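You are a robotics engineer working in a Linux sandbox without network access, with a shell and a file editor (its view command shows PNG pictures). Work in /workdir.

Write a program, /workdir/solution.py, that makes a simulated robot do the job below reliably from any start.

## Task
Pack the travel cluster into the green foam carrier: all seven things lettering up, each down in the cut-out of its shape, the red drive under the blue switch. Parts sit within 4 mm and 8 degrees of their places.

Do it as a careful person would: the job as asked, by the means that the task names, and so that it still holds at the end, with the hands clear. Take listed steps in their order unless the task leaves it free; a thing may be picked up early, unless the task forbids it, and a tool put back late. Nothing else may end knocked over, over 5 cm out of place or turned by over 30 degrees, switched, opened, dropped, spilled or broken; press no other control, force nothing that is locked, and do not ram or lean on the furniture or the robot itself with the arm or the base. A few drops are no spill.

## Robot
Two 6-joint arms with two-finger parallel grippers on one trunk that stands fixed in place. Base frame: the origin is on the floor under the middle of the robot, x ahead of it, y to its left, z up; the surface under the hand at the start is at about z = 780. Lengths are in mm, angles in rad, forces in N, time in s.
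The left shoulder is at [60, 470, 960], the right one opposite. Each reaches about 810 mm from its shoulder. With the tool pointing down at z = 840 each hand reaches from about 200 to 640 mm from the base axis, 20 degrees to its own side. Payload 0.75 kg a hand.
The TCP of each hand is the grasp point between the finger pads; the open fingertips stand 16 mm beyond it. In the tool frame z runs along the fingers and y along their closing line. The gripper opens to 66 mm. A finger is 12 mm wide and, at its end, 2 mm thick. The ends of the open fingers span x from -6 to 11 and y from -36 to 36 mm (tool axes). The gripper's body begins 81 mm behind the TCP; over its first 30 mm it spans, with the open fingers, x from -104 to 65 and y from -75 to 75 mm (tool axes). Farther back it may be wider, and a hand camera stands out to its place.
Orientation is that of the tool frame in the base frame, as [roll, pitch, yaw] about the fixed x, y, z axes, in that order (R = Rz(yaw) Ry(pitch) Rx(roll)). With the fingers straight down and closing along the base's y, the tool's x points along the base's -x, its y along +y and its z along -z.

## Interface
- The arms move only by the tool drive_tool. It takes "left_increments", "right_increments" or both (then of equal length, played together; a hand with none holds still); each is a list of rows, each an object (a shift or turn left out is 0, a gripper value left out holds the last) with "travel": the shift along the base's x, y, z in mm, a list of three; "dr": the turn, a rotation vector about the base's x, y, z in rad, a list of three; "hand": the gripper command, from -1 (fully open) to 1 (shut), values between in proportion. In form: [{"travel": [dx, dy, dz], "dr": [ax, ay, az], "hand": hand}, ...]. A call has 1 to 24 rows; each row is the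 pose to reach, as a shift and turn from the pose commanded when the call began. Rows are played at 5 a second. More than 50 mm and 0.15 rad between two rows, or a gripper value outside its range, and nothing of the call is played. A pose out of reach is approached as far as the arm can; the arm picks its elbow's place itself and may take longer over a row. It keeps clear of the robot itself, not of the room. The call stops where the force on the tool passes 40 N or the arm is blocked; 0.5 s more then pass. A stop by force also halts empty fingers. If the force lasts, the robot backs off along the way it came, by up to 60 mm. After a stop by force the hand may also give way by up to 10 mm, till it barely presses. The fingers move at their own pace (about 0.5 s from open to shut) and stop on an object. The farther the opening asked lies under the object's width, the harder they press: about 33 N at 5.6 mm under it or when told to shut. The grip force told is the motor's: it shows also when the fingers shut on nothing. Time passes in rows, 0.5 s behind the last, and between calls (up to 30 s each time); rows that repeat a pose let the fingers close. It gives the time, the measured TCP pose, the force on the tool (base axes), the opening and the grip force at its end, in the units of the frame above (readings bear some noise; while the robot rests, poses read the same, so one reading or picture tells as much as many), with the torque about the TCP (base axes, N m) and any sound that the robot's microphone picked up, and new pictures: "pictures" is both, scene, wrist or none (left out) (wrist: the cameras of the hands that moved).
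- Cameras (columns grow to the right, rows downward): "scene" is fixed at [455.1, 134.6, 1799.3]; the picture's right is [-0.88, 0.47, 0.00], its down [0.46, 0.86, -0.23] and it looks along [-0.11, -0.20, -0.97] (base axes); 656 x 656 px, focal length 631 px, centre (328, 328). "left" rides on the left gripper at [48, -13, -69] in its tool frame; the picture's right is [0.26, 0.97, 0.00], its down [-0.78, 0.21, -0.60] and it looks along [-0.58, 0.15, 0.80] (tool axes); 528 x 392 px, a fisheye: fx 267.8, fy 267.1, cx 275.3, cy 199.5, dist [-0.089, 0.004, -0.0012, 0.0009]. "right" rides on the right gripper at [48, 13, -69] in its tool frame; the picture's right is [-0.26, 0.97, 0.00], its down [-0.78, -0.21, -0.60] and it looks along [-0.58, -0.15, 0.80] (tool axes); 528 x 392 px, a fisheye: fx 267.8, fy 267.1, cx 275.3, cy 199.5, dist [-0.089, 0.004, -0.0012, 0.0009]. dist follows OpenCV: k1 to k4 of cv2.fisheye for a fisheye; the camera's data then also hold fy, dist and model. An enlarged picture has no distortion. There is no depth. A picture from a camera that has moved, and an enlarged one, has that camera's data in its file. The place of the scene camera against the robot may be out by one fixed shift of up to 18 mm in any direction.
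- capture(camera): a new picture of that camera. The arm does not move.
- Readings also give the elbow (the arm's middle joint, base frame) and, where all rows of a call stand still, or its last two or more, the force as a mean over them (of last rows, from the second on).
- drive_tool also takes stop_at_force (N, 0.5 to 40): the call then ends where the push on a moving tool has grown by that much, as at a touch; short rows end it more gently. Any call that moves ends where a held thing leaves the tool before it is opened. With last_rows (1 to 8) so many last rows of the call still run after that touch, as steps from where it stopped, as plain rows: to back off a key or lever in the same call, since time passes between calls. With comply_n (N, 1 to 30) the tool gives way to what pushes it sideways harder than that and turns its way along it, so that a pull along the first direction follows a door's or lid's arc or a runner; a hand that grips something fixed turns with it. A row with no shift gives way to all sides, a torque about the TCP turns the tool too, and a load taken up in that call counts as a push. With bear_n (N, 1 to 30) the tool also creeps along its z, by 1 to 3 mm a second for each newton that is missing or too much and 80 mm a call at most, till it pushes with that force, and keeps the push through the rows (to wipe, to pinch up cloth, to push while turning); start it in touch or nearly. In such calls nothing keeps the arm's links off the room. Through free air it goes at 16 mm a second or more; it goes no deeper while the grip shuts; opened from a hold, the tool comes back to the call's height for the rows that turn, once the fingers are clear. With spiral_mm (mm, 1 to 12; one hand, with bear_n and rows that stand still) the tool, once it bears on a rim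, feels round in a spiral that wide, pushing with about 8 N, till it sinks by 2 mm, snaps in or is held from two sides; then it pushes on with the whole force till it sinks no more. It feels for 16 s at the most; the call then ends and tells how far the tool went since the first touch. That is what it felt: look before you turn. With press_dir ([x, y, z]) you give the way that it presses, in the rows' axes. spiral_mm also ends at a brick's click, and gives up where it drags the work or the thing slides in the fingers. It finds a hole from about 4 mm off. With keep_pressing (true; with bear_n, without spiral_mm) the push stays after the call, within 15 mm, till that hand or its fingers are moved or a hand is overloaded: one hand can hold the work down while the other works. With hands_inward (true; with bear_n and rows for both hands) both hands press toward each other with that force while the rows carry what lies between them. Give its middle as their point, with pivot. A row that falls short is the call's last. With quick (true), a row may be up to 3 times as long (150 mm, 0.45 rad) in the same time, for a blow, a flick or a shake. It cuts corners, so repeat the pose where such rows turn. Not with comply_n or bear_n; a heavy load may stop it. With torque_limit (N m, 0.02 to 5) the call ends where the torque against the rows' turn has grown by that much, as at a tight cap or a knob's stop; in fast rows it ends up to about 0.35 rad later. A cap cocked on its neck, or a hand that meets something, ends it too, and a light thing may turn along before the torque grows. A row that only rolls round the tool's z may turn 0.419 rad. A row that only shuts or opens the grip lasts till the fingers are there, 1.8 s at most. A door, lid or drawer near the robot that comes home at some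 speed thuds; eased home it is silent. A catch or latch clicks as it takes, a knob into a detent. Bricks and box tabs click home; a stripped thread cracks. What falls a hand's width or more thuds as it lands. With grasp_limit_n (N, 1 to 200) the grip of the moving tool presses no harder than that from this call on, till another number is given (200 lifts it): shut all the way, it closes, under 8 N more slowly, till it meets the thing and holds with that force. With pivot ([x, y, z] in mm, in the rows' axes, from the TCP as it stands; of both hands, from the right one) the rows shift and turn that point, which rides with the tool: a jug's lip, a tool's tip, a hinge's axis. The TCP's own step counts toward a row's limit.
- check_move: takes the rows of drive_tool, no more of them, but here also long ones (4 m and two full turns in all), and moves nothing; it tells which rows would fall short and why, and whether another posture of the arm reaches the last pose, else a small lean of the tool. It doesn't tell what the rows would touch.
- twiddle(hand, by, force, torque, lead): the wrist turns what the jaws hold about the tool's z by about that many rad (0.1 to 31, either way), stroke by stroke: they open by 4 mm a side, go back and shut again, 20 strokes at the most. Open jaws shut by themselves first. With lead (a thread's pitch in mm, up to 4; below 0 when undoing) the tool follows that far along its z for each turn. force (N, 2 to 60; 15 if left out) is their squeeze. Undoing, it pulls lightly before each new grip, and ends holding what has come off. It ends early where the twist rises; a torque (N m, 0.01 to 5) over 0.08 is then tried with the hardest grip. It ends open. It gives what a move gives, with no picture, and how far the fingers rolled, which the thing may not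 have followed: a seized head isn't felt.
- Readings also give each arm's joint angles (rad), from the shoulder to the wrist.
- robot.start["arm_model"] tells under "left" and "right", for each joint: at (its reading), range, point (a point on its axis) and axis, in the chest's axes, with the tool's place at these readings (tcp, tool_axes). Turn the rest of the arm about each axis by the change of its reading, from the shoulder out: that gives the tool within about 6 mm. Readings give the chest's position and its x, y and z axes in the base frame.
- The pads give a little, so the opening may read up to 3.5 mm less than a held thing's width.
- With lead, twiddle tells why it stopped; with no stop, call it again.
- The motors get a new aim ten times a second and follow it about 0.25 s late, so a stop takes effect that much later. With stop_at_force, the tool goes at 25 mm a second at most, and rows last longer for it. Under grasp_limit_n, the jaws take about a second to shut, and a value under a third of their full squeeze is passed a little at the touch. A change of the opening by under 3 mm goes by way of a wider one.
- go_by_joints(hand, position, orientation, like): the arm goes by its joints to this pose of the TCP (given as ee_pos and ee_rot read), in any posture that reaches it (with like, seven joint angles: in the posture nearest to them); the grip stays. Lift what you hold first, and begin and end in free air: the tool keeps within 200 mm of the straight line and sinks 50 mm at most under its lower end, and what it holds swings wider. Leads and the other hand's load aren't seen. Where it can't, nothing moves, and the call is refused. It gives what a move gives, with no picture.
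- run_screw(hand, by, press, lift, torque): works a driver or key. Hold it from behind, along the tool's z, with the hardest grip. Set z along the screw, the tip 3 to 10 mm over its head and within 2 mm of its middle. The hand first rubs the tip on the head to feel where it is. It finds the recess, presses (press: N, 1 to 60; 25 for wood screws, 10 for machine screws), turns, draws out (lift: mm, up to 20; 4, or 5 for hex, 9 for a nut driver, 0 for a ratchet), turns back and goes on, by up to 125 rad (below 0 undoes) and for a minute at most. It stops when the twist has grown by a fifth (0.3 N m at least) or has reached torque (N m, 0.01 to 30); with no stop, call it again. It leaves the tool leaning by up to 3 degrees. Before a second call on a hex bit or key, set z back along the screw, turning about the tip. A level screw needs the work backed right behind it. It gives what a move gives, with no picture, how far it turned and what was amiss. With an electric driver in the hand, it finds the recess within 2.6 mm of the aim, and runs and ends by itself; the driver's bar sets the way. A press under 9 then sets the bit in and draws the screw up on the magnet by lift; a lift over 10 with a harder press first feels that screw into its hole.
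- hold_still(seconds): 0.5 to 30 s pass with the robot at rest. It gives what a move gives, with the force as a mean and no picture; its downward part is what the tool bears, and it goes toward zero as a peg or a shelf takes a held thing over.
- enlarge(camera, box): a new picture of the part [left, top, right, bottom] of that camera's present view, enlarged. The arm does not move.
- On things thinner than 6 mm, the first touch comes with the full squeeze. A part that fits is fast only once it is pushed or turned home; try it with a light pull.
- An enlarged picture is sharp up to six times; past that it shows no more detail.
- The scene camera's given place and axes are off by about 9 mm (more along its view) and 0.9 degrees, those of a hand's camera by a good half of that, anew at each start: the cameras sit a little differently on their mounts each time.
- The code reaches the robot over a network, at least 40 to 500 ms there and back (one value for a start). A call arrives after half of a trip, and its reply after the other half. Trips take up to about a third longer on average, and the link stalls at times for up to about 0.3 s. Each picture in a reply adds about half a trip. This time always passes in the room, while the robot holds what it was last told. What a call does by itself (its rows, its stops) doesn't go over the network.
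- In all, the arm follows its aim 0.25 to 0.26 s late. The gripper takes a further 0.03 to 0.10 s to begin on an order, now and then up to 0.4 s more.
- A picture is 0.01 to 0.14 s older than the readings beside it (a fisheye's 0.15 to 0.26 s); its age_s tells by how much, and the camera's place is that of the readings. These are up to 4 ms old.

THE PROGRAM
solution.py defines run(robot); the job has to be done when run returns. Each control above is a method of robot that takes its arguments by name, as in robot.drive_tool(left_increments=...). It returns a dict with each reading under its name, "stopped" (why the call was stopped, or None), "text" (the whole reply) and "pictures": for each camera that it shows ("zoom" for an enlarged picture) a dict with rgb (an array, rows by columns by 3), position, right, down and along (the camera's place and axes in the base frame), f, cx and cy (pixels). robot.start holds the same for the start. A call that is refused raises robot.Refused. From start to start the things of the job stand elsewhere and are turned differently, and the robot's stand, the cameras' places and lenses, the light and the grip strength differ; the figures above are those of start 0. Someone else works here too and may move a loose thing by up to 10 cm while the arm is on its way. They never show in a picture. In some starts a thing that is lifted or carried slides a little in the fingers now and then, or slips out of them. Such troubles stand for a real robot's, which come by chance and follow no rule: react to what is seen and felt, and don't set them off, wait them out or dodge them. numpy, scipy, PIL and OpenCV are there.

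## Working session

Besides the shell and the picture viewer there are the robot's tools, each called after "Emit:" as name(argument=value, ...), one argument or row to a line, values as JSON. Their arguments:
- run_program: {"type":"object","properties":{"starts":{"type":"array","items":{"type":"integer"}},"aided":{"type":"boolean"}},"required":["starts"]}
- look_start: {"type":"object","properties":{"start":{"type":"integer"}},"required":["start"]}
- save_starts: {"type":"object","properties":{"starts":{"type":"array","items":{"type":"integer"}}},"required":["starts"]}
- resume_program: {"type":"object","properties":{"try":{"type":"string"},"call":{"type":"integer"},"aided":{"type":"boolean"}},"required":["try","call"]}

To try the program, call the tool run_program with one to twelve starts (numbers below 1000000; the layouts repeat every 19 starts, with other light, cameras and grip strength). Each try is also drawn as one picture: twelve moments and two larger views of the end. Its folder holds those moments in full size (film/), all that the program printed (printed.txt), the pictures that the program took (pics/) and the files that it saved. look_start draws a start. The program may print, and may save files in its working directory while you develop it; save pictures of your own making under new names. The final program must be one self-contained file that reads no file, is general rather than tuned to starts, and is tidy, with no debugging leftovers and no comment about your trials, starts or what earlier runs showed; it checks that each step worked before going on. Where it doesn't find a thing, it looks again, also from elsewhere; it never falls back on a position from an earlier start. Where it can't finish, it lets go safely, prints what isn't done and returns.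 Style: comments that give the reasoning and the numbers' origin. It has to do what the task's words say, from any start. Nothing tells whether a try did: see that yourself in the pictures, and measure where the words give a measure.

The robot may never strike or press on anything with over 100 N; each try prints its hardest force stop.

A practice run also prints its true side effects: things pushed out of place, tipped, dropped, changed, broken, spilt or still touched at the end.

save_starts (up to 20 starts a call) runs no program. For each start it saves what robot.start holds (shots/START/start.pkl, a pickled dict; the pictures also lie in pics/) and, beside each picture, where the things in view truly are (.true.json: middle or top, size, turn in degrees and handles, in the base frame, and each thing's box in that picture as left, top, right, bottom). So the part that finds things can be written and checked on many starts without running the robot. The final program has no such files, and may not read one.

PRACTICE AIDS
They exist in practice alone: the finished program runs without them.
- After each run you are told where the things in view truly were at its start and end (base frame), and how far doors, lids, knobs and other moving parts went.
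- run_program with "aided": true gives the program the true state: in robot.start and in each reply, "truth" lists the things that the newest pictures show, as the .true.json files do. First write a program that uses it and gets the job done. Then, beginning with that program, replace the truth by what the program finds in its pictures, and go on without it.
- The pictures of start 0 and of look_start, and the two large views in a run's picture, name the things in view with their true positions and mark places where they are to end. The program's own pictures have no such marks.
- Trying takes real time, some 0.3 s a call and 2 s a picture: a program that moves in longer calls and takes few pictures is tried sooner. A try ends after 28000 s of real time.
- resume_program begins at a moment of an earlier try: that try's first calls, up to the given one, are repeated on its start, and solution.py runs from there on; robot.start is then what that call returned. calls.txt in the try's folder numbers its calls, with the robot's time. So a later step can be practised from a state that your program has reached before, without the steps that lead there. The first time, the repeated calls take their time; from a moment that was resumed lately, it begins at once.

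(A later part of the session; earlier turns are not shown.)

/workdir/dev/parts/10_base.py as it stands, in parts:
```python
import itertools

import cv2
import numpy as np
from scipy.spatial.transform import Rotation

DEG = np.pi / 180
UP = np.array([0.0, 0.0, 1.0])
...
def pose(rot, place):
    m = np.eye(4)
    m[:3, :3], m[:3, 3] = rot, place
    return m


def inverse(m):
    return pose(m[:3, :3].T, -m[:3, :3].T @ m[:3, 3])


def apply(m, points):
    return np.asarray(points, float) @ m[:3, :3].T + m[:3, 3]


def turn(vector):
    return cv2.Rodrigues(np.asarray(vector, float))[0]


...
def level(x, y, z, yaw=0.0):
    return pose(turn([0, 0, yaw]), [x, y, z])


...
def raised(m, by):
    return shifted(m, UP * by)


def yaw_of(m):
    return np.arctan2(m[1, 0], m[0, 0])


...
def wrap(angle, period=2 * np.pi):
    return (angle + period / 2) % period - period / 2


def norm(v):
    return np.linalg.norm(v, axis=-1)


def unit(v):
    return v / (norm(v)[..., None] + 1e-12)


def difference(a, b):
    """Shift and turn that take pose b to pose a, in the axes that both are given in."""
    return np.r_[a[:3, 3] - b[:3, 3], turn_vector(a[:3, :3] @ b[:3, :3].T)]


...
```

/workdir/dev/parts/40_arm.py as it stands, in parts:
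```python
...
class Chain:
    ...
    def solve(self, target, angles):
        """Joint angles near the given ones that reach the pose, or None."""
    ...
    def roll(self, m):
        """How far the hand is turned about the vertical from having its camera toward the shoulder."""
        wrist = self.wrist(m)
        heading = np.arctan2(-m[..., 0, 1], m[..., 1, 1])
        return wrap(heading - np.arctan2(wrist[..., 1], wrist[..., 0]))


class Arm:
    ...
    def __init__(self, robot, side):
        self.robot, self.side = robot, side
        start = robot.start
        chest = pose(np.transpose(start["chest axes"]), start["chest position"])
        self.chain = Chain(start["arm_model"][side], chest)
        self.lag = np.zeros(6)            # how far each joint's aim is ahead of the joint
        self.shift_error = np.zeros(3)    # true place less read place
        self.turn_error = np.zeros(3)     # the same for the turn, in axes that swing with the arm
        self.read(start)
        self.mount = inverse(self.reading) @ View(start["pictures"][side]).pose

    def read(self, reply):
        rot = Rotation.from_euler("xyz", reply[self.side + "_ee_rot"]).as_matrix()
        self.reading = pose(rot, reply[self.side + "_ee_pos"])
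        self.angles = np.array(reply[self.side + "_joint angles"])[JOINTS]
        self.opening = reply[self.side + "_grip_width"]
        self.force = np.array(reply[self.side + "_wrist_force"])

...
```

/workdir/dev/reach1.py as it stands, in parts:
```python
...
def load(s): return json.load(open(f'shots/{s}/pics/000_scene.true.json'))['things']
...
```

View /tmp/a.png

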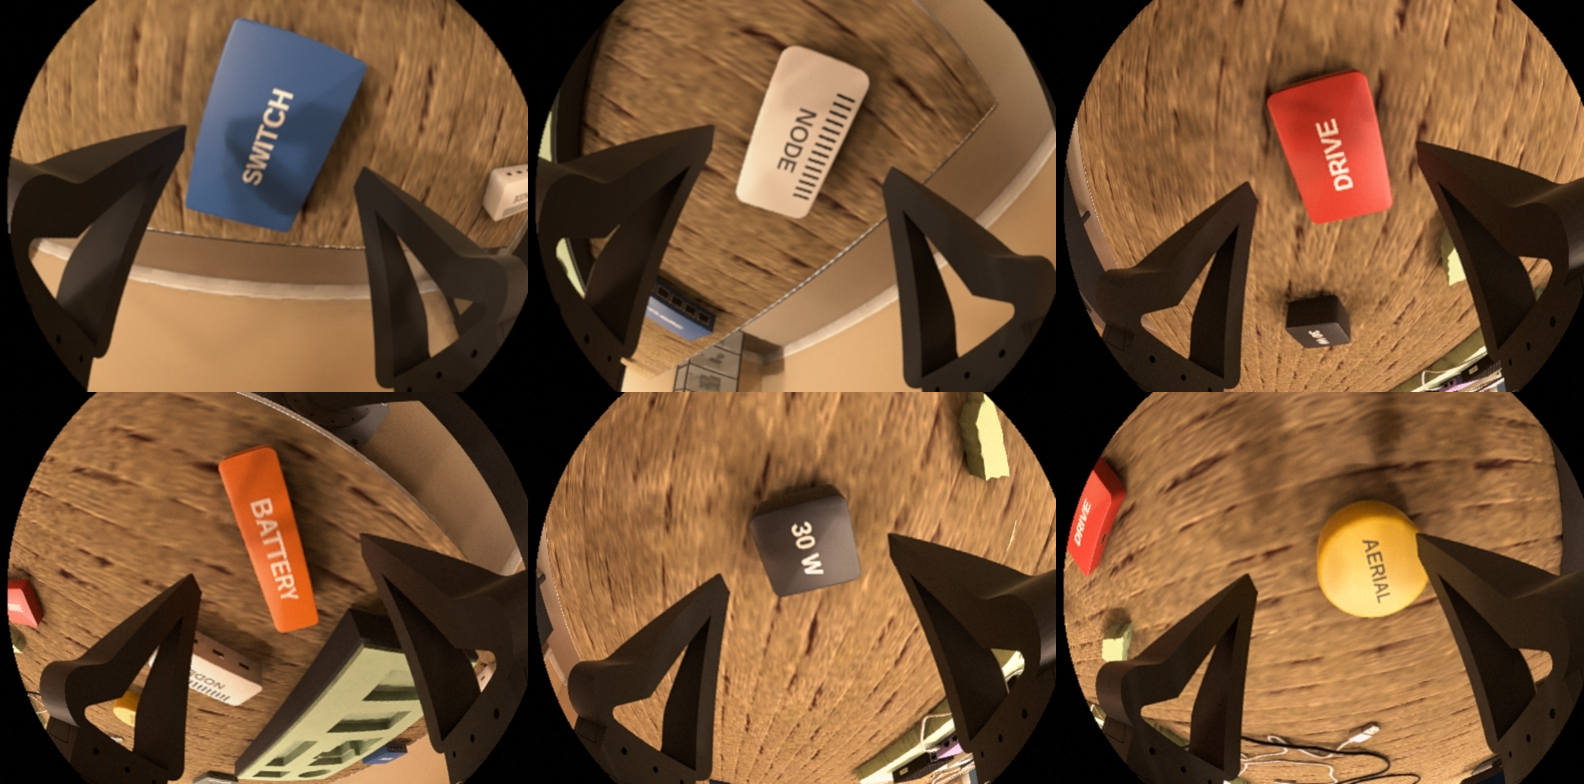

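```bash
cd /workdir; python3 - <<'E'
import re
s=open('dev/parts/10_base.py').read()
s=s.replace("import numpy as np\n","import numpy as np\nfrom scipy.ndimage import gaussian_filter\n") if 'gaussian_filter' not in s else s
open('dev/parts/10_base.py','w').write(s)
E
cat > dev/parts/20_things.py <<'E'


# ---------------------------------------------------------------- the things and the carrier
# All sizes were measured in close pictures. A thing's frame lies in the middle of its underside,
# x along its length; the carrier's frame lies in the middle of the foam's top.

TABLE = 780.0
FOAM_TOP = TABLE + 34
FOAM = np.array([334.0, 154.0])
SHELL = np.array([342.0, 162.0])
CLEARANCE = 1.2                  # between a thing and each wall of its cut-out


def rounded_ring(length, width, radius, z):
    arcs = np.linspace(0, np.pi / 2, 12 if radius > 10 else 5)
    ring = []
    for quarter, signs in enumerate([(1, 1), (-1, 1), (-1, -1), (1, -1)]):
        angles = arcs + quarter * np.pi / 2
        middle = (np.array([length, width]) / 2 - radius) * signs
        ring.append(middle + radius * np.c_[np.cos(angles), np.sin(angles)])
    ring = np.vstack(ring)
    return np.c_[ring, np.full(len(ring), z)]


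class Kind:
    """A kind of thing: a box with rounded upright edges and a 1 mm bevel."""

    def __init__(self, name, colour, size, radius):
        self.name, self.colour, self.size = name, colour, np.array(size, float)
        self.length, self.width, self.height = self.size
        self.round = 2 * radius == self.width
        # The turn about the vertical after which it fits its cut-out again.
        self.period = 10 * DEG if self.round else np.pi / 2 if self.length == self.width else np.pi
        self.hull = np.vstack([
            rounded_ring(self.length - 2 * bevel, self.width - 2 * bevel, radius - bevel, z)
            for bevel, z in [(1, 0), (0, 1), (0, self.height - 1), (1, self.height)]])


DRIVE = Kind("red drive", "red", (72, 44, 16), 5)
SWITCH = Kind("blue switch", "blue", (94, 56, 23), 4)
NODE = Kind("white node", "white", (80, 38, 22), 7)
BATTERY = Kind("orange battery", "orange", (97, 24, 24), 4)
CHARGER = Kind("black charger", "black", (44, 44, 28), 5)
AERIAL = Kind("yellow aerial", "yellow", (50, 50, 23), 25)


class Pocket:
    """A cut-out: its rim and its floor as poses of the thing in the carrier's frame."""

    def __init__(self, kind, x, y, yaw, rim_depth, floor_depth):
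        self.kind = kind
        self.rim = level(x, y, -rim_depth, yaw)
        self.floor = level(x, y, -floor_depth, yaw)
        self.size = kind.size[:2] + 2 * CLEARANCE


DRIVE_POCKET = Pocket(DRIVE, 20, 24, 0, 14, 30)
SWITCH_POCKET = Pocket(SWITCH, 20, 24, 0, 0, 14)
POCKETS = [DRIVE_POCKET, SWITCH_POCKET,
           Pocket(NODE, -131, 0, np.pi / 2, 0, 14), Pocket(NODE, -71, 0, np.pi / 2, 0, 14),
           Pocket(BATTERY, 20, -50, 0, 0, 14), Pocket(CHARGER, 120, -37, 0, 0, 14),
           Pocket(AERIAL, 120, 34, 0, 0, 14)]
NOTCH = np.array([28.0, 76.0])   # the finger room across the switch's cut-out


def along_edges(corners, step):
    """Evenly spread points on a closed line, and its direction at each."""
    ahead = np.roll(corners, -1, 0) - corners
    ends = np.r_[0, np.cumsum(norm(ahead))]
    marks = np.arange(step / 2, ends[-1], step)
    side = np.searchsorted(ends, marks, "right") - 1
    return corners[side] + unit(ahead[side]) * (marks - ends[side])[:, None], unit(ahead[side])


def foam_edges():
    """Points on the edges of the foam's top, and at each the way off the foam."""
    (a, b), (c, d) = SWITCH_POCKET.size / 2, NOTCH / 2
    half = np.array([(a, -b, 0), (a, b, 0), (c, b, 0), (c, d, 0), (-c, d, 0), (-c, b, 0)])
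    rings = [rounded_ring(*FOAM, 0, 0)[::-1], apply(SWITCH_POCKET.rim, np.vstack([half, -half]))]
    for pocket in POCKETS[2:]:
        radius = pocket.size[0] / 2 if pocket.kind.round else 0
        rings.append(apply(pocket.rim, rounded_ring(*pocket.size, radius, 0)))
    points, ahead = (np.vstack(part) for part in zip(*[along_edges(ring, 4.0) for ring in rings]))
    return points, np.cross(UP, ahead)


FOAM_EDGES = foam_edges()


# ---------------------------------------------------------------- the fingers
# Corners in the tool frame, y counted outward from the finger's inner face (from the hand cameras).

FINGERTIP = 16.0
FINGER_OUTLINE = np.array([(10.5, 13.3, -8), (6, 1.7, 16), (6, 0, 16), (-4.1, 0, 16), (-15, 3, -15)])
FINGER_PARTS = [np.vstack([FINGER_OUTLINE, [(-4.1, 1.7, 16), (-13, 14, -9), (12, 3, -15)]]),
                np.array([(x, y, z) for x in (-22, 14) for y, z in
                          [(2, -15), (14, -8), (24, -12), (29, -24), (27, -50), (2, -50)]])]


def finger(points, side, opening):
    return (points + [0, opening / 2, 0]) * [1, side, 1]
E
cat > dev/parts/30_vision.py <<'E'


# ---------------------------------------------------------------- pictures
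# A pixel's tone is (log red/green, log blue/green, log green) less that of the table's wood in the
# same camera, which takes out colour cast and brightness. Each colour is a line of tones, from
# pale under glare to full, with the range of its log green.

COLOURS = {
    "wood": ([(-0.03, 0.04), (0.1, -0.08)], (-1.3, 0.35)),
    "foam": ([(-0.29, 0.2), (-0.29, 0.13), (-0.38, 0.0)], (-1.2, 0.8)),
    "white": ([(-0.09, 0.2), (-0.3, 0.38), (-0.32, 0.47)], (-0.1, 1.0)),
    "black": ([(0.0, 0.2), (-0.16, 0.31), (-0.3, 0.47)], (-3.0, -0.3)),
    "blue": ([(-0.42, 0.6), (-0.58, 0.75), (-1.1, 1.1)], (-1.6, 0.3)),
    "red": ([(0.25, 0.3), (0.44, 0.27), (0.9, 0.1), (1.4, 0.15)], (-2.0, 0.2)),
    "orange": ([(0.15, 0.05), (0.45, -0.45), (0.6, -0.8), (0.9, -1.4)], (-0.1, 0.5)),
    "yellow": ([(-0.2, -0.12), (-0.18, -0.35), (0.0, -0.6), (0.05, -1.6)], (0.0, 0.9)),
}
TONE_LOW, TONE_STEP, TONE_BINS = np.array([-1.2, -1.8, -2.6]), np.array([0.04, 0.04, 0.1]), (66, 76, 36)


def colour_table():
    """For each bin of tones the number of the nearest colour."""
    tones = TONE_LOW + TONE_STEP * (np.moveaxis(np.indices(TONE_BINS), 0, -1) + 0.5)
    distances = []
    for line, (dark, bright) in COLOURS.values():
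        dots = np.vstack([np.linspace(a, b, 12) for a, b in zip(line, line[1:])])
        off_line = norm(tones[:, :, 0, None, :2] - dots).min(-1)[..., None]
        distances.append(np.hypot(off_line, 0.5 * (tones[..., 2] - np.clip(tones[..., 2], dark, bright))))
    return np.argmin(distances, 0).astype(np.uint8)


COLOUR_TABLE = colour_table()


def tone_bins(tones):
    return np.clip((tones - TONE_LOW) / TONE_STEP, 0, np.array(TONE_BINS) - 1).astype(int)


def sample(image, pixels):
    pixels = np.asarray(pixels, np.float32)
    return cv2.remap(image, pixels[..., 0], pixels[..., 1], cv2.INTER_LINEAR)


def grid(middle, reach, step, z):
    """Points of a level square; rows run along y, columns along x."""
    marks = np.arange(-reach, reach + step / 2, step)
    x, y = np.meshgrid(middle[0] + marks, middle[1] + marks)
    return np.dstack([x, y, np.full_like(x, z)])


def camera_pose(picture):
    axes = np.transpose([picture["right"], picture["down"], picture["along"]])
    return pose(Rotation.from_matrix(axes).as_matrix(), picture["position"])


class View:
    """A picture with the pose of its camera. `clear` marks the pixels that may be judged."""

    def __init__(self, picture, at, wood=None):
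        self.pose, self.rgb, self.bend = at, picture["rgb"], picture.get("dist")
        self.focal = np.array([picture["f"], picture.get("fy", picture["f"])])
        self.centre = np.array([picture["cx"], picture["cy"]])
        self.light = ((self.rgb.astype(np.float32) / 255 + 0.055) / 1.055) ** 2.4
        self.clear = np.ones(self.rgb.shape[:2], np.float32)
        if self.bend is not None:    # the fisheye's circle ends 267 px from its centre
            self.clear[norm(np.indices(self.clear.shape).T - self.centre).T > 260] = 0
        red, green, blue = cv2.split(np.log(cv2.blur(self.rgb.astype(np.float32), (2, 2)) + 6))
        red, green, blue = cv2.split(np.log(cv2.GaussianBlur(self.rgb.astype(np.float32), (0, 0), 0.6) + 6))
        self.tone = np.dstack([red - green, blue - green, green])
        self.wood = self.wood_tone() if wood is None else wood
        self.tone -= self.wood
        self.colours = COLOUR_TABLE[tuple(np.moveaxis(tone_bins(self.tone), -1, 0))]

    def wood_tone(self):
        """The median of what is brown on the table in front of the robot."""
        pixels = self.project(grid((600, 0), 300, 4, TABLE))
        tones = sample(self.tone, pixels)[sample(self.clear, pixels) > 0.99]
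        brown = tones[(np.abs(tones[:, :2] - [0.35, -0.5]) < 0.25).all(1)]
        return np.median(brown, 0) if len(brown) > 100 else np.array([0.32, -0.47, 4.75], np.float32)

    def project(self, points):
        seen = apply(inverse(self.pose), points)
        if self.bend is None:
            return seen[..., :2] / np.maximum(seen[..., 2:], 1e-3) * self.focal + self.centre
        angle = np.arctan2(norm(seen[..., :2]), seen[..., 2])
        inside = np.minimum(angle, 1.3) ** 2
        radius = angle * (1 + sum(k * inside ** (i + 1) for i, k in enumerate(self.bend)))
        return unit(seen[..., :2]) * radius[..., None] * self.focal + self.centre

    def shows(self, colour):
        return (self.colours == list(COLOURS).index(colour)).astype(np.float32)

    def silhouette(self, points):
        """Those of a convex body's points that make its outline, in order."""
        rays = points - self.pose[:3, 3]
        ahead = unit(unit(rays).mean(0))
        across = unit(np.cross(self.pose[:3, 1], ahead))
        flat = rays @ np.c_[across, np.cross(ahead, across)] / np.maximum(rays @ ahead, 1)[:, None]
        return points[cv2.convexHull(flat.astype(np.float32) * 1000, returnPoints=False)[:, 0]]

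    def without(self, bodies, margin=3):
        """The same view with what these convex bodies cover left unjudged."""
        other = copy.copy(self)
        other.clear = self.clear.copy()
        for points in bodies:
            line = self.project(along_edges(self.silhouette(points), 1.5)[0])
            line = np.round(np.clip(line, -2000, 2000)).astype(np.int32)
            cv2.fillPoly(other.clear, [line], 0)
            cv2.polylines(other.clear, [line], True, 0, 2 * margin)
        return other

    def from_above(self, image, points):
        """An image's values at points of the room, and how well each is seen."""
        pixels = self.project(points)
        seen = sample(self.clear, pixels)
        return sample(image, pixels) * seen, seen


# ---------------------------------------------------------------- finding things roughly

def search(view, colour, size, z, middle, reach, step, yaws, count=1):
    """Where a level rectangle (or disc, with one yaw) of this colour lies: [(score, pose)].

    The score is the share of the colour inside it less the share in a ring round it; what is
    hidden counts for little."""
    points = grid(middle, reach + size[0] / 2, step, z)
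    found, seen = view.from_above(view.shows(colour), points)
    spots = grid((0, 0), np.ceil((norm(size[:2]) / 2 + 12) / step) * step, step, 0)
    best, best_yaw = np.full(found.shape, -1.0), np.zeros(found.shape)
    for yaw in yaws:
        outside = (np.abs(spots @ turn([0, 0, yaw]))[..., :2] - size[:2] / 2).max(-1)
        if len(yaws) == 1:
            outside = norm(spots) - size[0] / 2
        shares = []
        for area in (outside < 0, (outside > 3) & (outside < 12)):
            kernel = (area / area.sum()).astype(np.float32)
            has, sees = (cv2.filter2D(image, -1, kernel, borderType=cv2.BORDER_CONSTANT)
                         for image in (found, seen))
            shares.append(has / (0.7 * sees + 0.3))
        score = shares[0] - shares[1]
        best_yaw = np.where(score > best, yaw, best_yaw)
        best = np.maximum(score, best)
    best[norm(points[..., :2] - middle[:2]) > reach] = -1
    out = []
    for _ in range(count):
        at = np.unravel_index(best.argmax(), best.shape)
        out.append((best[at], level(*points[at], best_yaw[at])))
        best[norm(points - points[at]) < 0.9 * size[1]] = -1
    return out


def search_thing(view, kind, middle, reach, count=1, z=TABLE):
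    yaws = [0.0] if kind.round else np.arange(0, kind.period, 7.5 * DEG)
    lift = 0.6 * kind.height     # seen at a slant, the outline lies about this high
    found = search(view, kind.colour, kind.size, z + lift, middle, reach, 2.5, yaws, count)
    return [(score, raised(at, -lift)) for score, at in found]


# ---------------------------------------------------------------- fitting outlines closely

class Probes:
    """Short lines of pixels across a model's edges, from inside to outside."""

    def __init__(self, view, points, outward, width):
        pixels = view.project(points)
        along = unit(view.project(points + 0.1 * np.cross(outward, unit(points - view.pose[:3, 3]))) - pixels)
        normals = along[:, ::-1] * [1, -1]
        normals *= np.sign(((view.project(points + 0.1 * outward) - pixels) * normals).sum(1))[:, None]
        self.view, self.width = view, width
        self.step = max(0.5, width / 8)
        self.half = int(max(2.5, 0.6 * width) / self.step)     # samples on each side of an edge
        count = int(width / self.step) + self.half
        self.offsets = (np.arange(-count, count) + 0.5) * self.step
        lines = pixels[:, None] + normals[:, None] * self.offsets[:, None]
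        keep = sample(view.clear, lines)[:, count - self.half:count + self.half].min(1) > 0.99
        keep &= norm(normals) > 0.5
        self.points, self.pixels, self.normals = points[keep], pixels[keep], normals[keep]
        self.lines, self.along = lines[keep], along[keep]

    def values(self, image):
        return sum(sample(image, self.lines + side * self.along[:, None]) for side in (-1, 0, 1)) / 3

    def drop(self, values):
        """At each place along the lines: the mean just inside less the mean just outside."""
        sums = np.cumsum(np.insert(values, 0, 0, axis=1), 1) / self.half
        h = self.half
        return 2 * sums[:, h:-h] - sums[:, :-2 * h] - sums[:, 2 * h:]

    def pick(self, strength, least):
        """The offset of the strongest near edge on each line, and whether there is one."""
        places = self.offsets[self.half - 1:-self.half] + self.step / 2
        strength = strength * (self.drop(np.abs(np.gradient(self.values(self.view.clear), axis=1))) == 0)
        best = (strength - 0.4 * least * np.abs(places) / self.width).argmax(1)
        rows = np.arange(len(best))
        offsets, found = places[best], strength[rows, best] > least
        if self.step == 0.5:
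            # Blur mixes light evenly, so the edge lies in the middle of the change in light.
            light = self.values(self.view.light)
            change = np.maximum(-(np.diff(light, axis=1) * self.drop(light)[rows, best][:, None]).sum(-1), 0)
            middles = self.offsets[1:] - self.step / 2
            weights = change ** 2 * (np.abs(middles - offsets[:, None]) < 2.2) + 1e-20
            offsets = np.clip((weights * middles).sum(1) / weights.sum(1), offsets - 1.5, offsets + 1.5)
        return offsets, found

    def colour_edges(self, colour):
        """Edges of a body, by the tones that this very picture shows inside and outside it."""
        bins = tuple(np.moveaxis(tone_bins(self.values(self.view.tone)) // 2, -1, 0))
        is_colour = self.values(self.view.shows(colour))
        sure = self.values(self.view.clear) * np.minimum(np.abs(self.offsets) / self.width, 1)
        counts = []
        for weights in ((self.offsets < 0) * (0.2 + 0.8 * is_colour), (self.offsets > 0) * (1 - 0.8 * is_colour)):
            table = np.zeros(np.array(TONE_BINS) // 2)
            np.add.at(table, bins, weights * sure)
            counts.append(gaussian_filter(table, 0.6)[bins] + 0.01)
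        return self.pick(self.drop(counts[0] / (counts[0] + counts[1])), 0.3)

    def foam_edges(self):
        """Edges of the foam's top, which is brighter than the walls and the shell beside it."""
        foam = self.values(self.view.shows("foam") + self.view.shows("white"))
        on_foam = np.cumsum(np.insert(foam, 0, 0, axis=1), 1)
        on_foam = (on_foam[:, self.half:-self.half] - on_foam[:, :-2 * self.half]) / self.half > 0.5
        darker = self.drop(self.values(self.view.tone)[..., 2])
        return self.pick((np.minimum(darker, 0.15) + 0.1 * darker) * on_foam, 0.035)


def fit(view, at, edges, find, widths, expected, doubt):
    """Move a model's pose till its edges lie on those of the picture: (pose, share, count).

    `doubt` tells how far it may lie from the expected pose (3 in mm, 3 in rad, in its own axes).
    Share and count are of the edge points in view that end within about a pixel of an edge."""
    for width in widths:
        probes = Probes(view, *edges(at), width)
        if len(probes.points) < 10:
            return at, 0.0, 0
        offsets, found = find(probes)
        goal = probes.pixels + probes.normals * offsets[:, None]
        points = apply(inverse(at), probes.points)
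        for scale in np.array([1.0, 0.5, 0.25, 0.2]) * width:
            pixels = view.project(apply(at, points))
            miss = ((goal - pixels) * probes.normals).sum(1)
            slope = np.transpose([((view.project(apply(at, points + axis * 0.01)) - pixels)
                                   * probes.normals).sum(1) / 0.01 for axis in np.eye(3)])
            slope = np.c_[slope, np.cross(points, slope)]
            # Neighbouring points err together, so each counts as if it were 1.5 px uncertain or more.
            weights = found / (1 + (miss / scale) ** 2) / max(1.5, 0.6 * width) ** 2
            off = difference(inverse(at) @ expected, np.eye(4))
            step = np.linalg.solve((slope.T * weights) @ slope + np.diag(doubt ** -2.0),
                                   (slope.T * weights) @ miss + off / doubt ** 2)
            at = at @ pose(turn(step[3:]), step[:3])
    good = found & (np.abs(miss) < 1.2)
    return at, good.mean(), good.sum()


def spread(xy, z, tilt, yaw):
    return np.array([xy, xy, z, tilt * DEG, tilt * DEG, yaw * DEG])


def fit_thing(view, kind, at, doubt, widths=(14, 10, 7, 4, 3, 2), expected=None):
    def edges(at):
        points, ahead = along_edges(view.silhouette(apply(at, kind.hull)), 1.5)
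        outward = unit(np.cross(ahead, points - view.pose[:3, 3]))
        middle = apply(at, [0, 0, kind.height / 2])
        return points, outward * np.sign(((points - middle) * outward).sum(1))[:, None]

    return fit(view, at, edges, lambda probes: probes.colour_edges(kind.colour), widths,
               at if expected is None else expected, doubt)


def fit_carrier(view, at, doubt, widths=(12, 8, 5, 3, 2), expected=None):
    def edges(at):
        return apply(at, FOAM_EDGES[0]), FOAM_EDGES[1] @ at[:3, :3].T

    return fit(view, at, edges, Probes.foam_edges, widths, at if expected is None else expected, doubt)


def fit_fingers(view, tool, opening):
    """The tool's pose as the hand camera sees it. The camera sits up to 8 mm off its given place."""
    points, outward = [], []
    for side in (-1, 1):
        corners = finger(FINGER_OUTLINE, side, opening)
        for a, b in zip(corners, corners[1:]):
            line = np.linspace(a, b, int(norm(b - a) / 0.8) + 2)[1:-1]
            away = unit(np.cross(b - a, apply(tool.T @ np.eye(4) * 0 + inverse(tool), view.pose[:3, 3]) - line))
            points.append(line)
            outward.append(away * np.sign((line - finger(np.array([0, 6, -2]), side, opening)) * away).sum(1, keepdims=True) * 0
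                           + away * np.sign(((line - finger(np.array([0, 6, -2]), side, opening)) * away).sum(1))[:, None])
    points, outward = np.vstack(points), np.vstack(outward)
    shifts = np.array(list(itertools.product(np.arange(-9, 10, 1.5), repeat=3)))
    inner, outer = (sample(view.tone[..., 2].clip(-1.2, -0.3), view.project(
        apply(tool, (points + by * outward)[None, ::3] + shifts[:, None]))).mean(1) for by in (-1.0, 1.0))
    first = tool @ pose(np.eye(3), shifts[(outer - inner).argmax()])
    return fit(view, first, lambda at: (apply(at, points), outward @ at[:3, :3].T),
               lambda probes: probes.pick(-probes.drop(probes.values(view.tone)[..., 2]), 0.15),
               (5, 3, 2), tool, spread(6, 6, 0.3, 0.3))
E
python3 - <<'E'
s=open('/workdir/dev/parts/30_vision.py').read()
a=s.index("            away = unit(np.cross(b - a, apply(tool.T"); b=s.index("    points, outward = np.vstack(points), np.vstack(outward)")
s=s[:a]+"""            away = unit(np.cross(b - a, eye - line))
            points.append(line)
            outward.append(away * np.sign(((line - middle) * away).sum(1))[:, None])
"""+s[b:]
s=s.replace("""    points, outward = [], []
    for side in (-1, 1):
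        corners = finger(FINGER_OUTLINE, side, opening)
""","""    points, outward, eye = [], [], apply(inverse(tool), view.pose[:3, 3])
    for side in (-1, 1):
        corners = finger(FINGER_OUTLINE, side, opening)
        middle = corners.mean(0)
""")
s=s.replace("        red, green, blue = cv2.split(np.log(cv2.blur(self.rgb.astype(np.float32), (2, 2)) + 6))\n","")
open('/workdir/dev/parts/30_vision.py','w').write(s)
s=open('/workdir/dev/parts/10_base.py').read()
s=s.replace("import itertools\n","import copy\nimport itertools\n")
open('/workdir/dev/parts/10_base.py','w').write(s)
E
cat > dev/load.py <<'E'
import glob,pickle,json,time,sys
exec(''.join(open(f).read() for f in sorted(glob.glob('/workdir/dev/parts/[123]*.py'))))
np.set_printoptions(precision=2,suppress=True,linewidth=200)
U6=np.array([1,1,1,57.3,57.3,57.3])
PAL=np.array([(120,80,40),(120,200,120),(255,255,255),(0,0,0),(0,0,255),(255,0,0),(255,140,0),(255,255,0)],np.uint8)
def start(s): return pickle.load(open(f'/workdir/shots/{s}/start.pkl','rb'))
def truth(s,c='scene'): return json.load(open(f'/workdir/shots/{s}/pics/000_{c}.true.json'))['things']
def tile(ims,n,path='/tmp/a.png'):
    ims=list(ims)
    while len(ims)%n: ims.append(ims[0]*0)
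    cv2.imwrite(path,np.vstack([np.hstack(ims[i:i+n]) for i in range(0,len(ims),n)])[...,::-1])
def dots(im,uv,c=(255,0,255),k=1):
    for p in uv:
        x,y=int(round((p[0]+.5)*k-.5)),int(round((p[1]+.5)*k-.5))
        if 0<=x<im.shape[1] and 0<=y<im.shape[0]: im[y,x]=c
def ee(r,h): return pose(Rotation.from_euler('xyz',r[h+'_ee_rot']).as_matrix(),r[h+'_ee_pos'])
KINDS={'drive':DRIVE,'switch':SWITCH,'node':NODE,'battery':BATTERY,'charger':CHARGER,'aerial':AERIAL}
E
cd dev; python3 - <<'E'
from load import *
ims=[]
for s in range(0,38,3):
    p=start(s)['pictures']['scene']; t=time.time(); v=View(p,camera_pose(p)); print(s,v.wood,round(time.time()-t,2))
    pts=grid((480,0),520,2.6,790)[:,100:-100]
    px=v.project(pts)
    ims.append(np.hstack([sample(v.rgb,px),cv2.remap(PAL[v.colours],px[...,0].astype('f4'),px[...,1].astype('f4'),cv2.INTER_NEAREST)]))
tile(ims[:12],4)
E
```

```text
0 [ 0.3  -0.45  4.76] 0.03
3 [ 0.33 -0.48  4.54] 0.04
6 [ 0.33 -0.44  4.85] 0.03
9 [ 0.29 -0.46  4.93] 0.03
12 [ 0.32 -0.46  4.63] 0.02
15 [ 0.28 -0.42  4.89] 0.03
18 [ 0.32 -0.48  4.79] 0.03
21 [ 0.31 -0.47  4.74] 0.02
24 [ 0.32 -0.41  4.73] 0.03
27 [ 0.33 -0.5   4.77] 0.03
30 [ 0.3  -0.47  4.86] 0.03
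33 [ 0.29 -0.44  4.8 ] 0.03
36 [ 0.32 -0.48  4.66] 0.03
```

View /tmp/a.png

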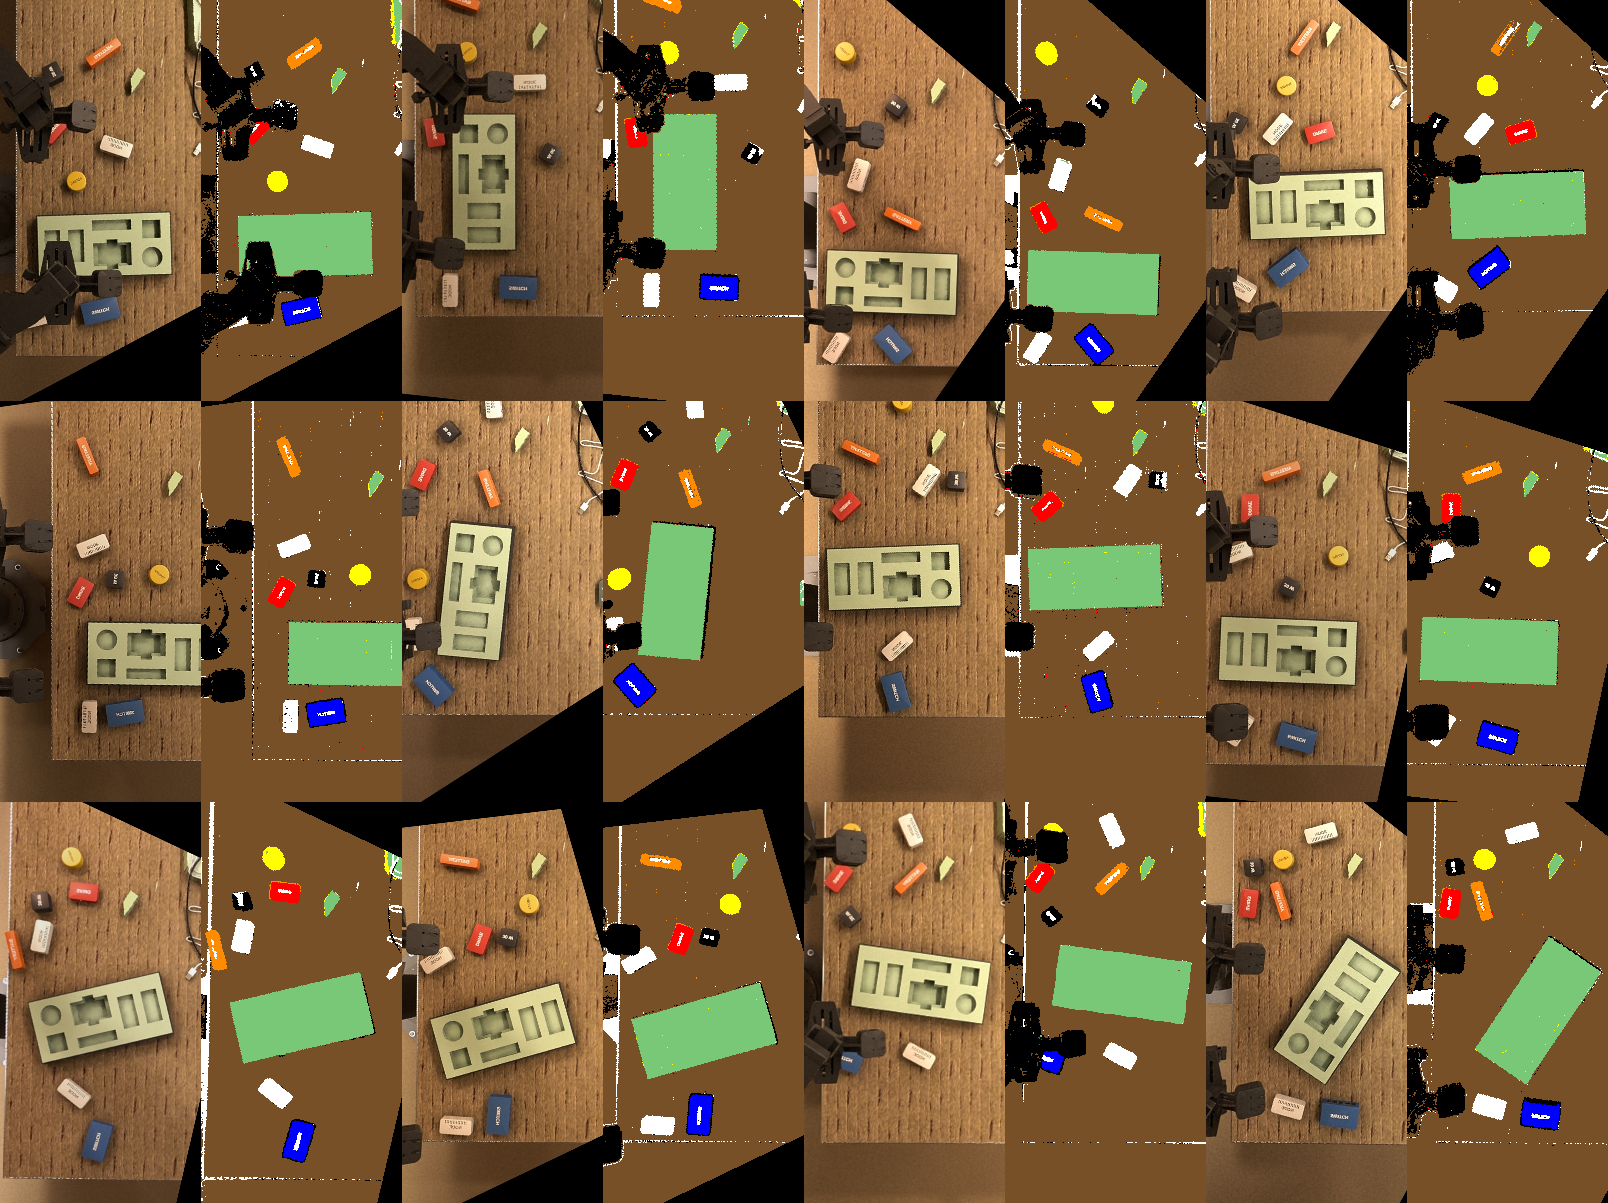

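```bash
cd /workdir/dev; cat > e_scene.py <<'E'
from load import *
for s in range(38):
    p=start(s)['pictures']['scene']; t=time.time(); v=View(p,camera_pose(p)); T=truth(s)
    sc,c=search(v,'foam',FOAM,FOAM_TOP,np.array([480,0]),300,5,np.arange(0,np.pi,4*DEG))[0]
    fits=[fit_carrier(v,c@level(0,0,0,a),spread(10,15,0.7,4),(4,3,2,2)) for a in(0,np.pi)]
    c,sh,n=max(fits,key=lambda f:f[2]); tc=T[0]
    off=c[:3,3]-[*tc['centre'][:2],814]
    out=f"{s} car {sc:.2f} {fits[0][1]:.2f}/{fits[1][1]:.2f} {off.round(0)} {np.degrees(wrap(yaw_of(c)-tc['yaw']*DEG)):.1f} |"
    for k,kind in KINDS.items():
        tr=[x for x in T if k in x['name']]
        F=search_thing(v,kind,np.array([430,-60]),560,count=3)
        for sc,a in F:
            d=[(norm(a[:2,3]-off[:2]-x['centre'][:2]),x) for x in tr]
            d=min(d,key=lambda q:q[0]) if d else (999,None)
            if d[0]<35: out+=f" {k[:2]} {sc:.2f},{d[0]:.0f},{np.degrees(wrap(yaw_of(a)-d[1]['yaw']*DEG,kind.period)):.0f}"
            elif sc>0.3: out+=f" [{k[:2]} {sc:.2f} {a[0,3]:.0f},{a[1,3]:.0f}]"
    print(out,round(time.time()-t,1))
E
python3 e_scene.py
```

```text
0 car 0.85 0.84/0.39 [20.  5.  5.] 0.3 | dr 0.50,8,11 sw 0.88,2,-1 no 0.97,5,3 [no 0.59 808,88] [no 0.52 900,82] ba 0.63,0,-2 ba 0.41,23,12 ba 0.37,22,-18 ch 0.69,4,-9 [ch 0.59 293,-212] [ch 0.57 300,-122] ae 0.98,2,-3 6.2
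1 car 0.88 1.00/0.49 [-12.  17.  16.] -0.4 | dr 0.87,10,3 sw 0.90,4,3 [sw 0.30 536,290] [sw 0.30 550,390] no 0.95,7,-3 no 0.89,6,-2 [no 0.72 855,-400] ba 0.83,9,0 ba 0.59,17,0 ba 0.59,30,0 ch 0.81,12,-1 [ch 0.57 206,116] [ch 0.54 248,-232] ae 0.95,6,-3 6.2
2 car 0.61 0.61/0.32 [-2. 17. -9.] 1.1 | dr 0.91,2,0 sw 0.89,5,0 no 0.97,2,-2 no 0.64,10,11 [no 0.50 -90,-198] ba 0.66,3,-2 ba 0.48,24,-2 [ba 0.35 389,-304] ch 0.84,0,-2 [ch 0.56 346,348] [ch 0.53 303,180] ae 0.94,0,0 6.3
3 car 0.80 0.42/0.94 [18. -2. 24.] -0.1 | dr 0.71,7,-6 [dr 0.36 316,-138] sw 0.89,7,-2 no 0.99,6,0 no 0.97,8,1 [no 0.57 225,-138] ba 0.61,14,2 ba 0.43,32,17 ba 0.41,17,-20 ch 0.75,6,1 [ch 0.59 173,-147] [ch 0.58 168,-204] ae 0.85,12,-1 [ae 0.31 718,-540] 6.2
4 car 0.96 1.00/0.48 [10. -7. -0.] 0.8 | dr 0.91,3,3 sw 0.85,1,-3 [sw 0.31 528,353] [sw 0.30 436,398] no 0.97,2,-2 no 0.83,5,0 [no 0.67 270,-232] ba 0.75,3,-2 ba 0.46,22,-2 ba 0.45,26,5 ch 0.86,5,-1 [ch 0.65 288,-190] [ch 0.53 326,-82] ae 0.85,2,4 6.2
5 car 0.79 0.78/0.37 [-15.  13.  14.] -0.6 | dr 0.26,24,-6 dr 0.21,25,84 sw 0.89,7,0 [sw 0.31 460,416] no 0.99,6,-1 no 0.94,4,-2 [no 0.54 795,125] ba 0.89,1,-1 ba 0.61,22,-1 ba 0.60,25,-1 [ch 0.60 376,-172] [ch 0.59 508,-250] [ch 0.59 290,43] ae 0.63,9,2 [ae 0.40 695,-358] 6.2
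6 car 0.95 0.44/0.95 [  8. -20.  -8.] 0.9 | dr 0.91,3,-2 [dr 0.31 339,79] sw 0.87,2,3 no 0.95,5,-2 no 0.93,4,-3 [no 0.66 220,-28] ba 0.84,2,-2 ba 0.56,24,-2 ba 0.55,21,5 ch 0.79,8,2 [ch 0.75 -127,-22] [ch 0.62 -40,-14] ae 0.84,6,-3 6.4
7 car 0.92 0.47/1.00 [ 1. -0.  5.] 0.1 | dr 0.92,3,0 [dr 0.31 404,-154] sw 0.90,3,-1 [sw 0.31 528,266] no 0.97,0,-0 no 0.97,1,-2 [no 0.75 868,-408] ba 0.54,7,2 ba 0.40,29,-13 ba 0.35,18,25 [ch 0.76 220,-64] [ch 0.59 308,-230] [ch 0.54 363,190] ae 0.81,3,-1 6.3
8 car 0.95 0.93/0.43 [-22.  -9. -15.] -0.3 | dr 0.89,4,2 sw 0.81,3,-4 no 0.96,3,1 no 0.89,6,-4 [no 0.51 825,5] ba 0.69,6,-0 ba 0.43,24,-0 ba 0.41,24,15 ch 0.81,1,-3 [ch 0.78 200,-44] [ch 0.66 283,266] ae 0.96,5,-0 6.2
9 car 0.88 0.46/0.97 [ -4. -15.  16.] -0.2 | dr 0.89,3,2 sw 0.90,7,-1 [sw 0.30 393,206] [sw 0.30 476,146] no 0.98,5,-3 no 0.69,11,14 [no 0.66 852,-50] ba 0.37,4,2 ba 0.32,29,2 ch 0.65,7,2 [ch 0.57 276,200] [ch 0.53 388,-94] ae 0.98,4,4 6.2
10 car 0.93 0.48/1.00 [-5. 10.  5.] -0.2 | dr 0.88,3,-4 [dr 0.32 284,-314] [dr 0.31 364,-306] sw 0.84,3,-3 [sw 0.33 493,376] [sw 0.30 423,450] no 0.98,2,-2 no 0.82,4,2 [no 0.71 222,90] ba 0.74,1,2 ba 0.50,25,2 ba 0.48,24,2 ch 0.65,1,-2 [ch 0.56 313,-64] [ch 0.46 160,-492] ae 0.89,1,-3 6.4
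11 car 0.98 1.00/0.48 [15. 16.  8.] 0.7 | dr 0.90,4,2 sw 0.89,4,-3 no 0.99,1,2 no 0.93,8,2 [no 0.62 428,-575] ba 0.47,1,0 ba 0.39,22,22 [ba 0.32 496,-291] ch 0.82,7,3 [ch 0.55 240,158] [ch 0.55 343,-4] ae 0.85,6,3 [ae 0.37 775,-452] [ae 0.33 772,-498] 6.0
12 car 0.99 0.47/1.00 [14. 12. 11.] -0.2 | dr 0.92,1,1 sw 0.91,3,1 no 0.99,1,-0 no 0.95,2,-1 [no 0.71 160,-455] ba 0.78,3,-1 ba 0.56,23,-1 ba 0.53,26,-1 ch 0.85,2,-7 [ch 0.74 -27,43] [ch 0.70 260,-82] ae 0.97,3,0 [ae 0.34 818,-410] 6.0
13 car 0.74 0.28/0.38 [-10.  30.  15.] 0.1 | [dr 0.91 344,-276] dr 0.31,15,3 sw 0.67,25,3 no 0.98,30,0 no 0.62,29,-2 [no 0.50 618,28] ba 0.76,32,2 [ba 0.50 536,-211] ba 0.49,18,-5 [ch 0.82 440,-322] [ch 0.57 453,-62] [ch 0.56 323,-162] [ae 0.99 368,-418] [ae 0.31 688,-478] [ae 0.31 690,-432] 5.9
14 car 0.97 1.00/0.48 [ -0. -12.  -5.] -0.4 | dr 0.91,5,-1 sw 0.90,3,0 no 0.94,6,0 no 0.90,7,1 [no 0.82 228,-138] ba 0.69,5,-4 ba 0.46,27,-4 ba 0.41,24,-4 ch 0.82,5,7 [ch 0.61 250,-97] [ch 0.54 230,-274] ae 0.93,6,1 6.0
15 car 0.93 0.46/0.98 [-25.  -8.  13.] 0.8 | dr 0.90,3,-2 sw 0.79,10,5 no 0.97,3,-3 [no 0.44 848,-38] no 0.43,34,5 ba 0.65,3,-2 ba 0.38,24,20 ba 0.34,22,-2 ch 0.87,2,4 [ch 0.57 298,78] [ch 0.55 243,-270] ae 0.85,6,-1 5.5
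16 car 0.99 1.00/0.49 [16.  5. -3.] 0.8 | dr 0.40,30,-49 dr 0.06,12,11 sw 0.88,2,0 [sw 0.30 568,236] no 0.93,5,2 [no 0.67 870,22] [no 0.65 225,20] ba 0.72,3,1 ba 0.44,22,1 ba 0.41,25,1 ch 0.73,2,8 [ch 0.69 240,-17] [ch 0.59 316,136] ae 0.99,5,0 5.6
17 car 0.89 1.00/0.47 [-4. -2.  8.] -0.2 | dr 0.83,6,0 [dr 0.32 412,-24] sw 0.88,6,1 [sw 0.32 540,353] no 0.98,2,-4 [no 0.84 218,60] no 0.78,6,5 ba 0.73,5,-0 ba 0.44,23,-0 ba 0.43,28,-0 ch 0.81,3,0 [ch 0.59 263,-154] [ch 0.55 350,-77] ae 0.95,5,3 5.7
18 car 0.97 0.99/0.48 [15.  1.  1.] -0.0 | dr 0.91,2,-3 sw 0.90,2,1 no 0.99,0,-3 no 0.95,4,-5 [no 0.69 240,-82] ba 0.75,1,-2 ba 0.55,22,-2 ba 0.53,23,5 ch 0.64,4,-4 [ch 0.56 86,-282] [ch 0.54 296,-297] ae 0.83,1,4 5.7
19 car 0.96 1.00/0.47 [20. -5. -9.] -0.4 | dr 0.91,2,3 sw 0.89,5,-1 [sw 0.31 533,258] no 0.98,2,-4 no 0.92,4,0 [no 0.64 230,-218] ba 0.73,6,-2 ba 0.45,31,-2 ba 0.43,19,-2 ch 0.82,4,-2 [ch 0.69 243,-172] [ch 0.60 246,18] ae 0.93,1,-3 5.6
20 car 0.92 1.00/0.48 [11. -1.  0.] 0.5 | dr 0.89,2,3 sw 0.89,3,3 [sw 0.31 558,270] no 0.95,2,-3 no 0.85,3,-2 [no 0.68 235,65] ba 0.73,0,0 ba 0.47,23,0 ba 0.46,23,0 ch 0.72,3,-1 [ch 0.60 263,-142] [ch 0.56 238,350] ae 0.99,1,-3 5.7
21 car 0.84 1.00/0.47 [-21.  15.  28.] 1.2 | dr 0.79,11,0 dr 0.18,29,7 sw 0.90,11,0 [no 0.71 -60,112] no 0.68,9,-2 [no 0.65 178,142] ba 0.63,8,5 ba 0.42,17,20 ba 0.39,27,-10 ch 0.88,3,-2 [ch 0.83 190,100] [ch 0.56 260,-80] ae 0.99,5,0 5.6
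22 car 0.81 0.48/1.00 [-33.   1.  15.] -0.4 | dr 0.76,8,-6 sw 0.89,5,-2 no 0.98,6,1 no 0.80,10,7 [no 0.68 182,-120] ba 0.63,15,2 ba 0.52,13,2 [ba 0.45 286,-516] ch 0.86,4,1 [ch 0.55 246,-254] [ch 0.51 120,-114] ae 0.82,8,-1 5.6
23 car 0.97 1.00/0.48 [-3.  9. -7.] -0.2 | dr 0.83,4,-4 sw 0.88,3,-3 [sw 0.30 518,368] no 0.98,2,-2 no 0.97,4,0 [no 0.67 235,-80] ba 0.66,4,-2 ba 0.42,25,13 ba 0.39,23,-17 ch 0.75,4,-1 [ch 0.72 266,98] [ch 0.60 266,-42] ae 0.95,2,4 5.7
24 car 0.91 1.00/0.47 [-1.  8. 10.] 0.8 | dr 0.88,7,2 [dr 0.30 399,-291] sw 0.89,9,0 [sw 0.31 490,310] [sw 0.30 456,406] no 0.93,8,-1 no 0.83,7,-2 [no 0.60 212,-48] ba 0.66,7,-1 ba 0.45,29,-16 ba 0.44,17,-1 ch 0.71,5,-7 [ch 0.59 160,-164] [ch 0.54 48,-82] ae 0.79,8,2 5.7
25 car 0.85 0.49/1.00 [ 6. -3. 34.] -0.2 | dr 0.85,15,-2 dr 0.27,35,-2 sw 0.83,12,-4 no 0.88,14,-3 no 0.87,16,-2 [no 0.57 790,128] ba 0.77,10,-2 ba 0.54,17,-2 ba 0.53,32,-2 ch 0.83,18,2 [ch 0.62 213,120] [ch 0.54 333,-140] ae 0.72,31,-3 ae 0.04,17,-3 5.7
26 car 0.93 0.47/1.00 [ -8. -14.  -6.] 0.1 | dr 0.92,1,0 sw 0.87,3,-1 [sw 0.31 520,248] no 0.99,1,-2 no 0.97,4,-0 [no 0.73 198,-120] ba 0.62,1,2 ba 0.38,23,10 ba 0.36,24,-20 ch 0.81,1,-4 [ch 0.56 356,168] [ch 0.55 218,-200] ae 0.92,1,-1 5.6
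27 car 0.92 1.00/0.46 [18.  8. 10.] 0.2 | dr 0.90,1,2 sw 0.86,8,-4 [sw 0.33 478,240] no 0.89,0,1 no 0.85,5,3 [no 0.61 242,68] ba 0.71,3,-0 ba 0.49,26,-0 ba 0.47,20,-0 ch 0.84,2,4 [ch 0.55 248,340] [ch 0.54 296,-147] ae 0.98,1,-0 5.7
28 car 0.97 1.00/0.46 [10. -9. 12.] 0.2 | dr 0.89,4,2 sw 0.89,2,-1 [sw 0.31 403,200] [sw 0.30 483,138] no 0.89,4,5 no 0.81,6,-8 [no 0.66 230,-78] ba 0.61,5,10 ba 0.45,23,10 [ba 0.33 462,-384] ch 0.80,6,2 [ch 0.55 306,156] [ch 0.54 236,-350] ae 0.90,6,4 5.7
29 car 0.83 0.47/0.91 [-10.   3.  -0.] -0.0 | dr 0.88,6,-4 sw 0.88,2,-3 [sw 0.31 418,440] [sw 0.31 488,366] no 0.99,2,-2 no 0.91,2,2 [no 0.63 218,-32] ba 0.46,7,2 ba 0.34,28,-5 ch 0.78,3,-2 [ch 0.55 360,226] [ch 0.54 330,-237] ae 0.90,3,-3 5.8
30 car 0.98 0.99/0.45 [-20.  15.   4.] 1.0 | dr 0.89,3,2 sw 0.40,6,27 no 0.98,3,2 no 0.96,7,2 [no 0.63 -78,130] ba 0.75,3,0 ba 0.45,22,0 ba 0.42,27,0 ch 0.79,3,3 [ch 0.67 218,-124] [ch 0.56 203,-284] ae 0.41,20,3 6.0
31 car 1.00 0.48/1.00 [ 1. -5. 15.] -0.9 | dr 0.92,4,1 sw 0.89,5,1 [sw 0.30 578,266] no 0.99,5,-1 no 0.97,5,-0 [no 0.74 218,-70] ba 0.76,11,-1 ba 0.61,16,-1 ba 0.52,32,-1 ch 0.86,4,1 [ch 0.64 243,-40] [ch 0.60 280,-77] ae 0.99,4,0 6.0
32 car 0.92 0.46/1.00 [-10.   2.  -5.] 0.2 | dr 0.55,17,71 sw 0.86,2,3 no 1.00,1,0 no 0.96,1,-2 [no 0.56 792,68] ba 0.54,7,-5 ba 0.41,27,-5 [ba 0.32 566,-144] ch 0.79,4,-2 [ch 0.71 213,-24] [ch 0.56 298,183] ae 0.80,4,4 6.0
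33 car 0.88 1.00/0.48 [-1.  8. 18.] 0.7 | dr 0.91,2,-1 sw 0.88,15,0 no 0.99,1,0 [no 0.78 248,-15] no 0.76,12,0 ba 0.73,2,3 ba 0.45,25,3 ba 0.45,23,3 ch 0.85,1,7 [ch 0.55 348,-127] [ch 0.54 246,138] ae 0.95,2,1 6.0
34 car 0.85 0.44/0.94 [-23.   7.  13.] -0.4 | dr 0.88,8,-2 sw 0.88,1,-3 no 0.95,9,-3 [no 0.59 358,-490] [no 0.58 830,-35] ba 0.74,7,-2 ba 0.51,20,-2 ba 0.46,29,-2 [ch 0.67 258,113] ch 0.63,8,11 [ch 0.62 358,30] ae 0.64,6,-1 6.1
35 car 0.93 1.00/0.45 [  9. -13.  11.] 0.6 | dr 0.12,2,41 sw 0.89,6,0 [sw 0.31 560,226] no 0.98,6,2 no 0.94,2,2 [no 0.56 870,2] ch 0.65,3,8 [ch 0.56 398,-214] [ch 0.55 340,148] ae 0.94,6,0 5.9
36 car 0.97 1.00/0.47 [ 23. -12.   9.] 0.8 | dr 0.89,3,0 [dr 0.35 359,-38] [dr 0.31 439,-38] sw 0.91,6,1 [sw 0.30 566,338] no 0.97,2,4 no 0.85,5,-2 [no 0.66 298,-112] ba 0.76,3,-0 ba 0.50,22,-0 ba 0.50,28,-0 ch 0.80,5,0 [ch 0.56 296,-204] [ch 0.55 840,-437] ae 0.85,5,3 5.7
37 car 0.89 0.47/1.00 [ -6. -22.  12.] -0.8 | dr 0.90,9,-3 sw 0.88,3,1 no 0.97,2,-3 no 0.90,9,-5 [no 0.60 220,60] ba 0.70,10,-2 ba 0.54,12,-2 ba 0.54,32,-2 ch 0.79,14,-4 [ch 0.55 276,-367] [ch 0.42 158,-327] ae 0.77,14,4 5.8
```

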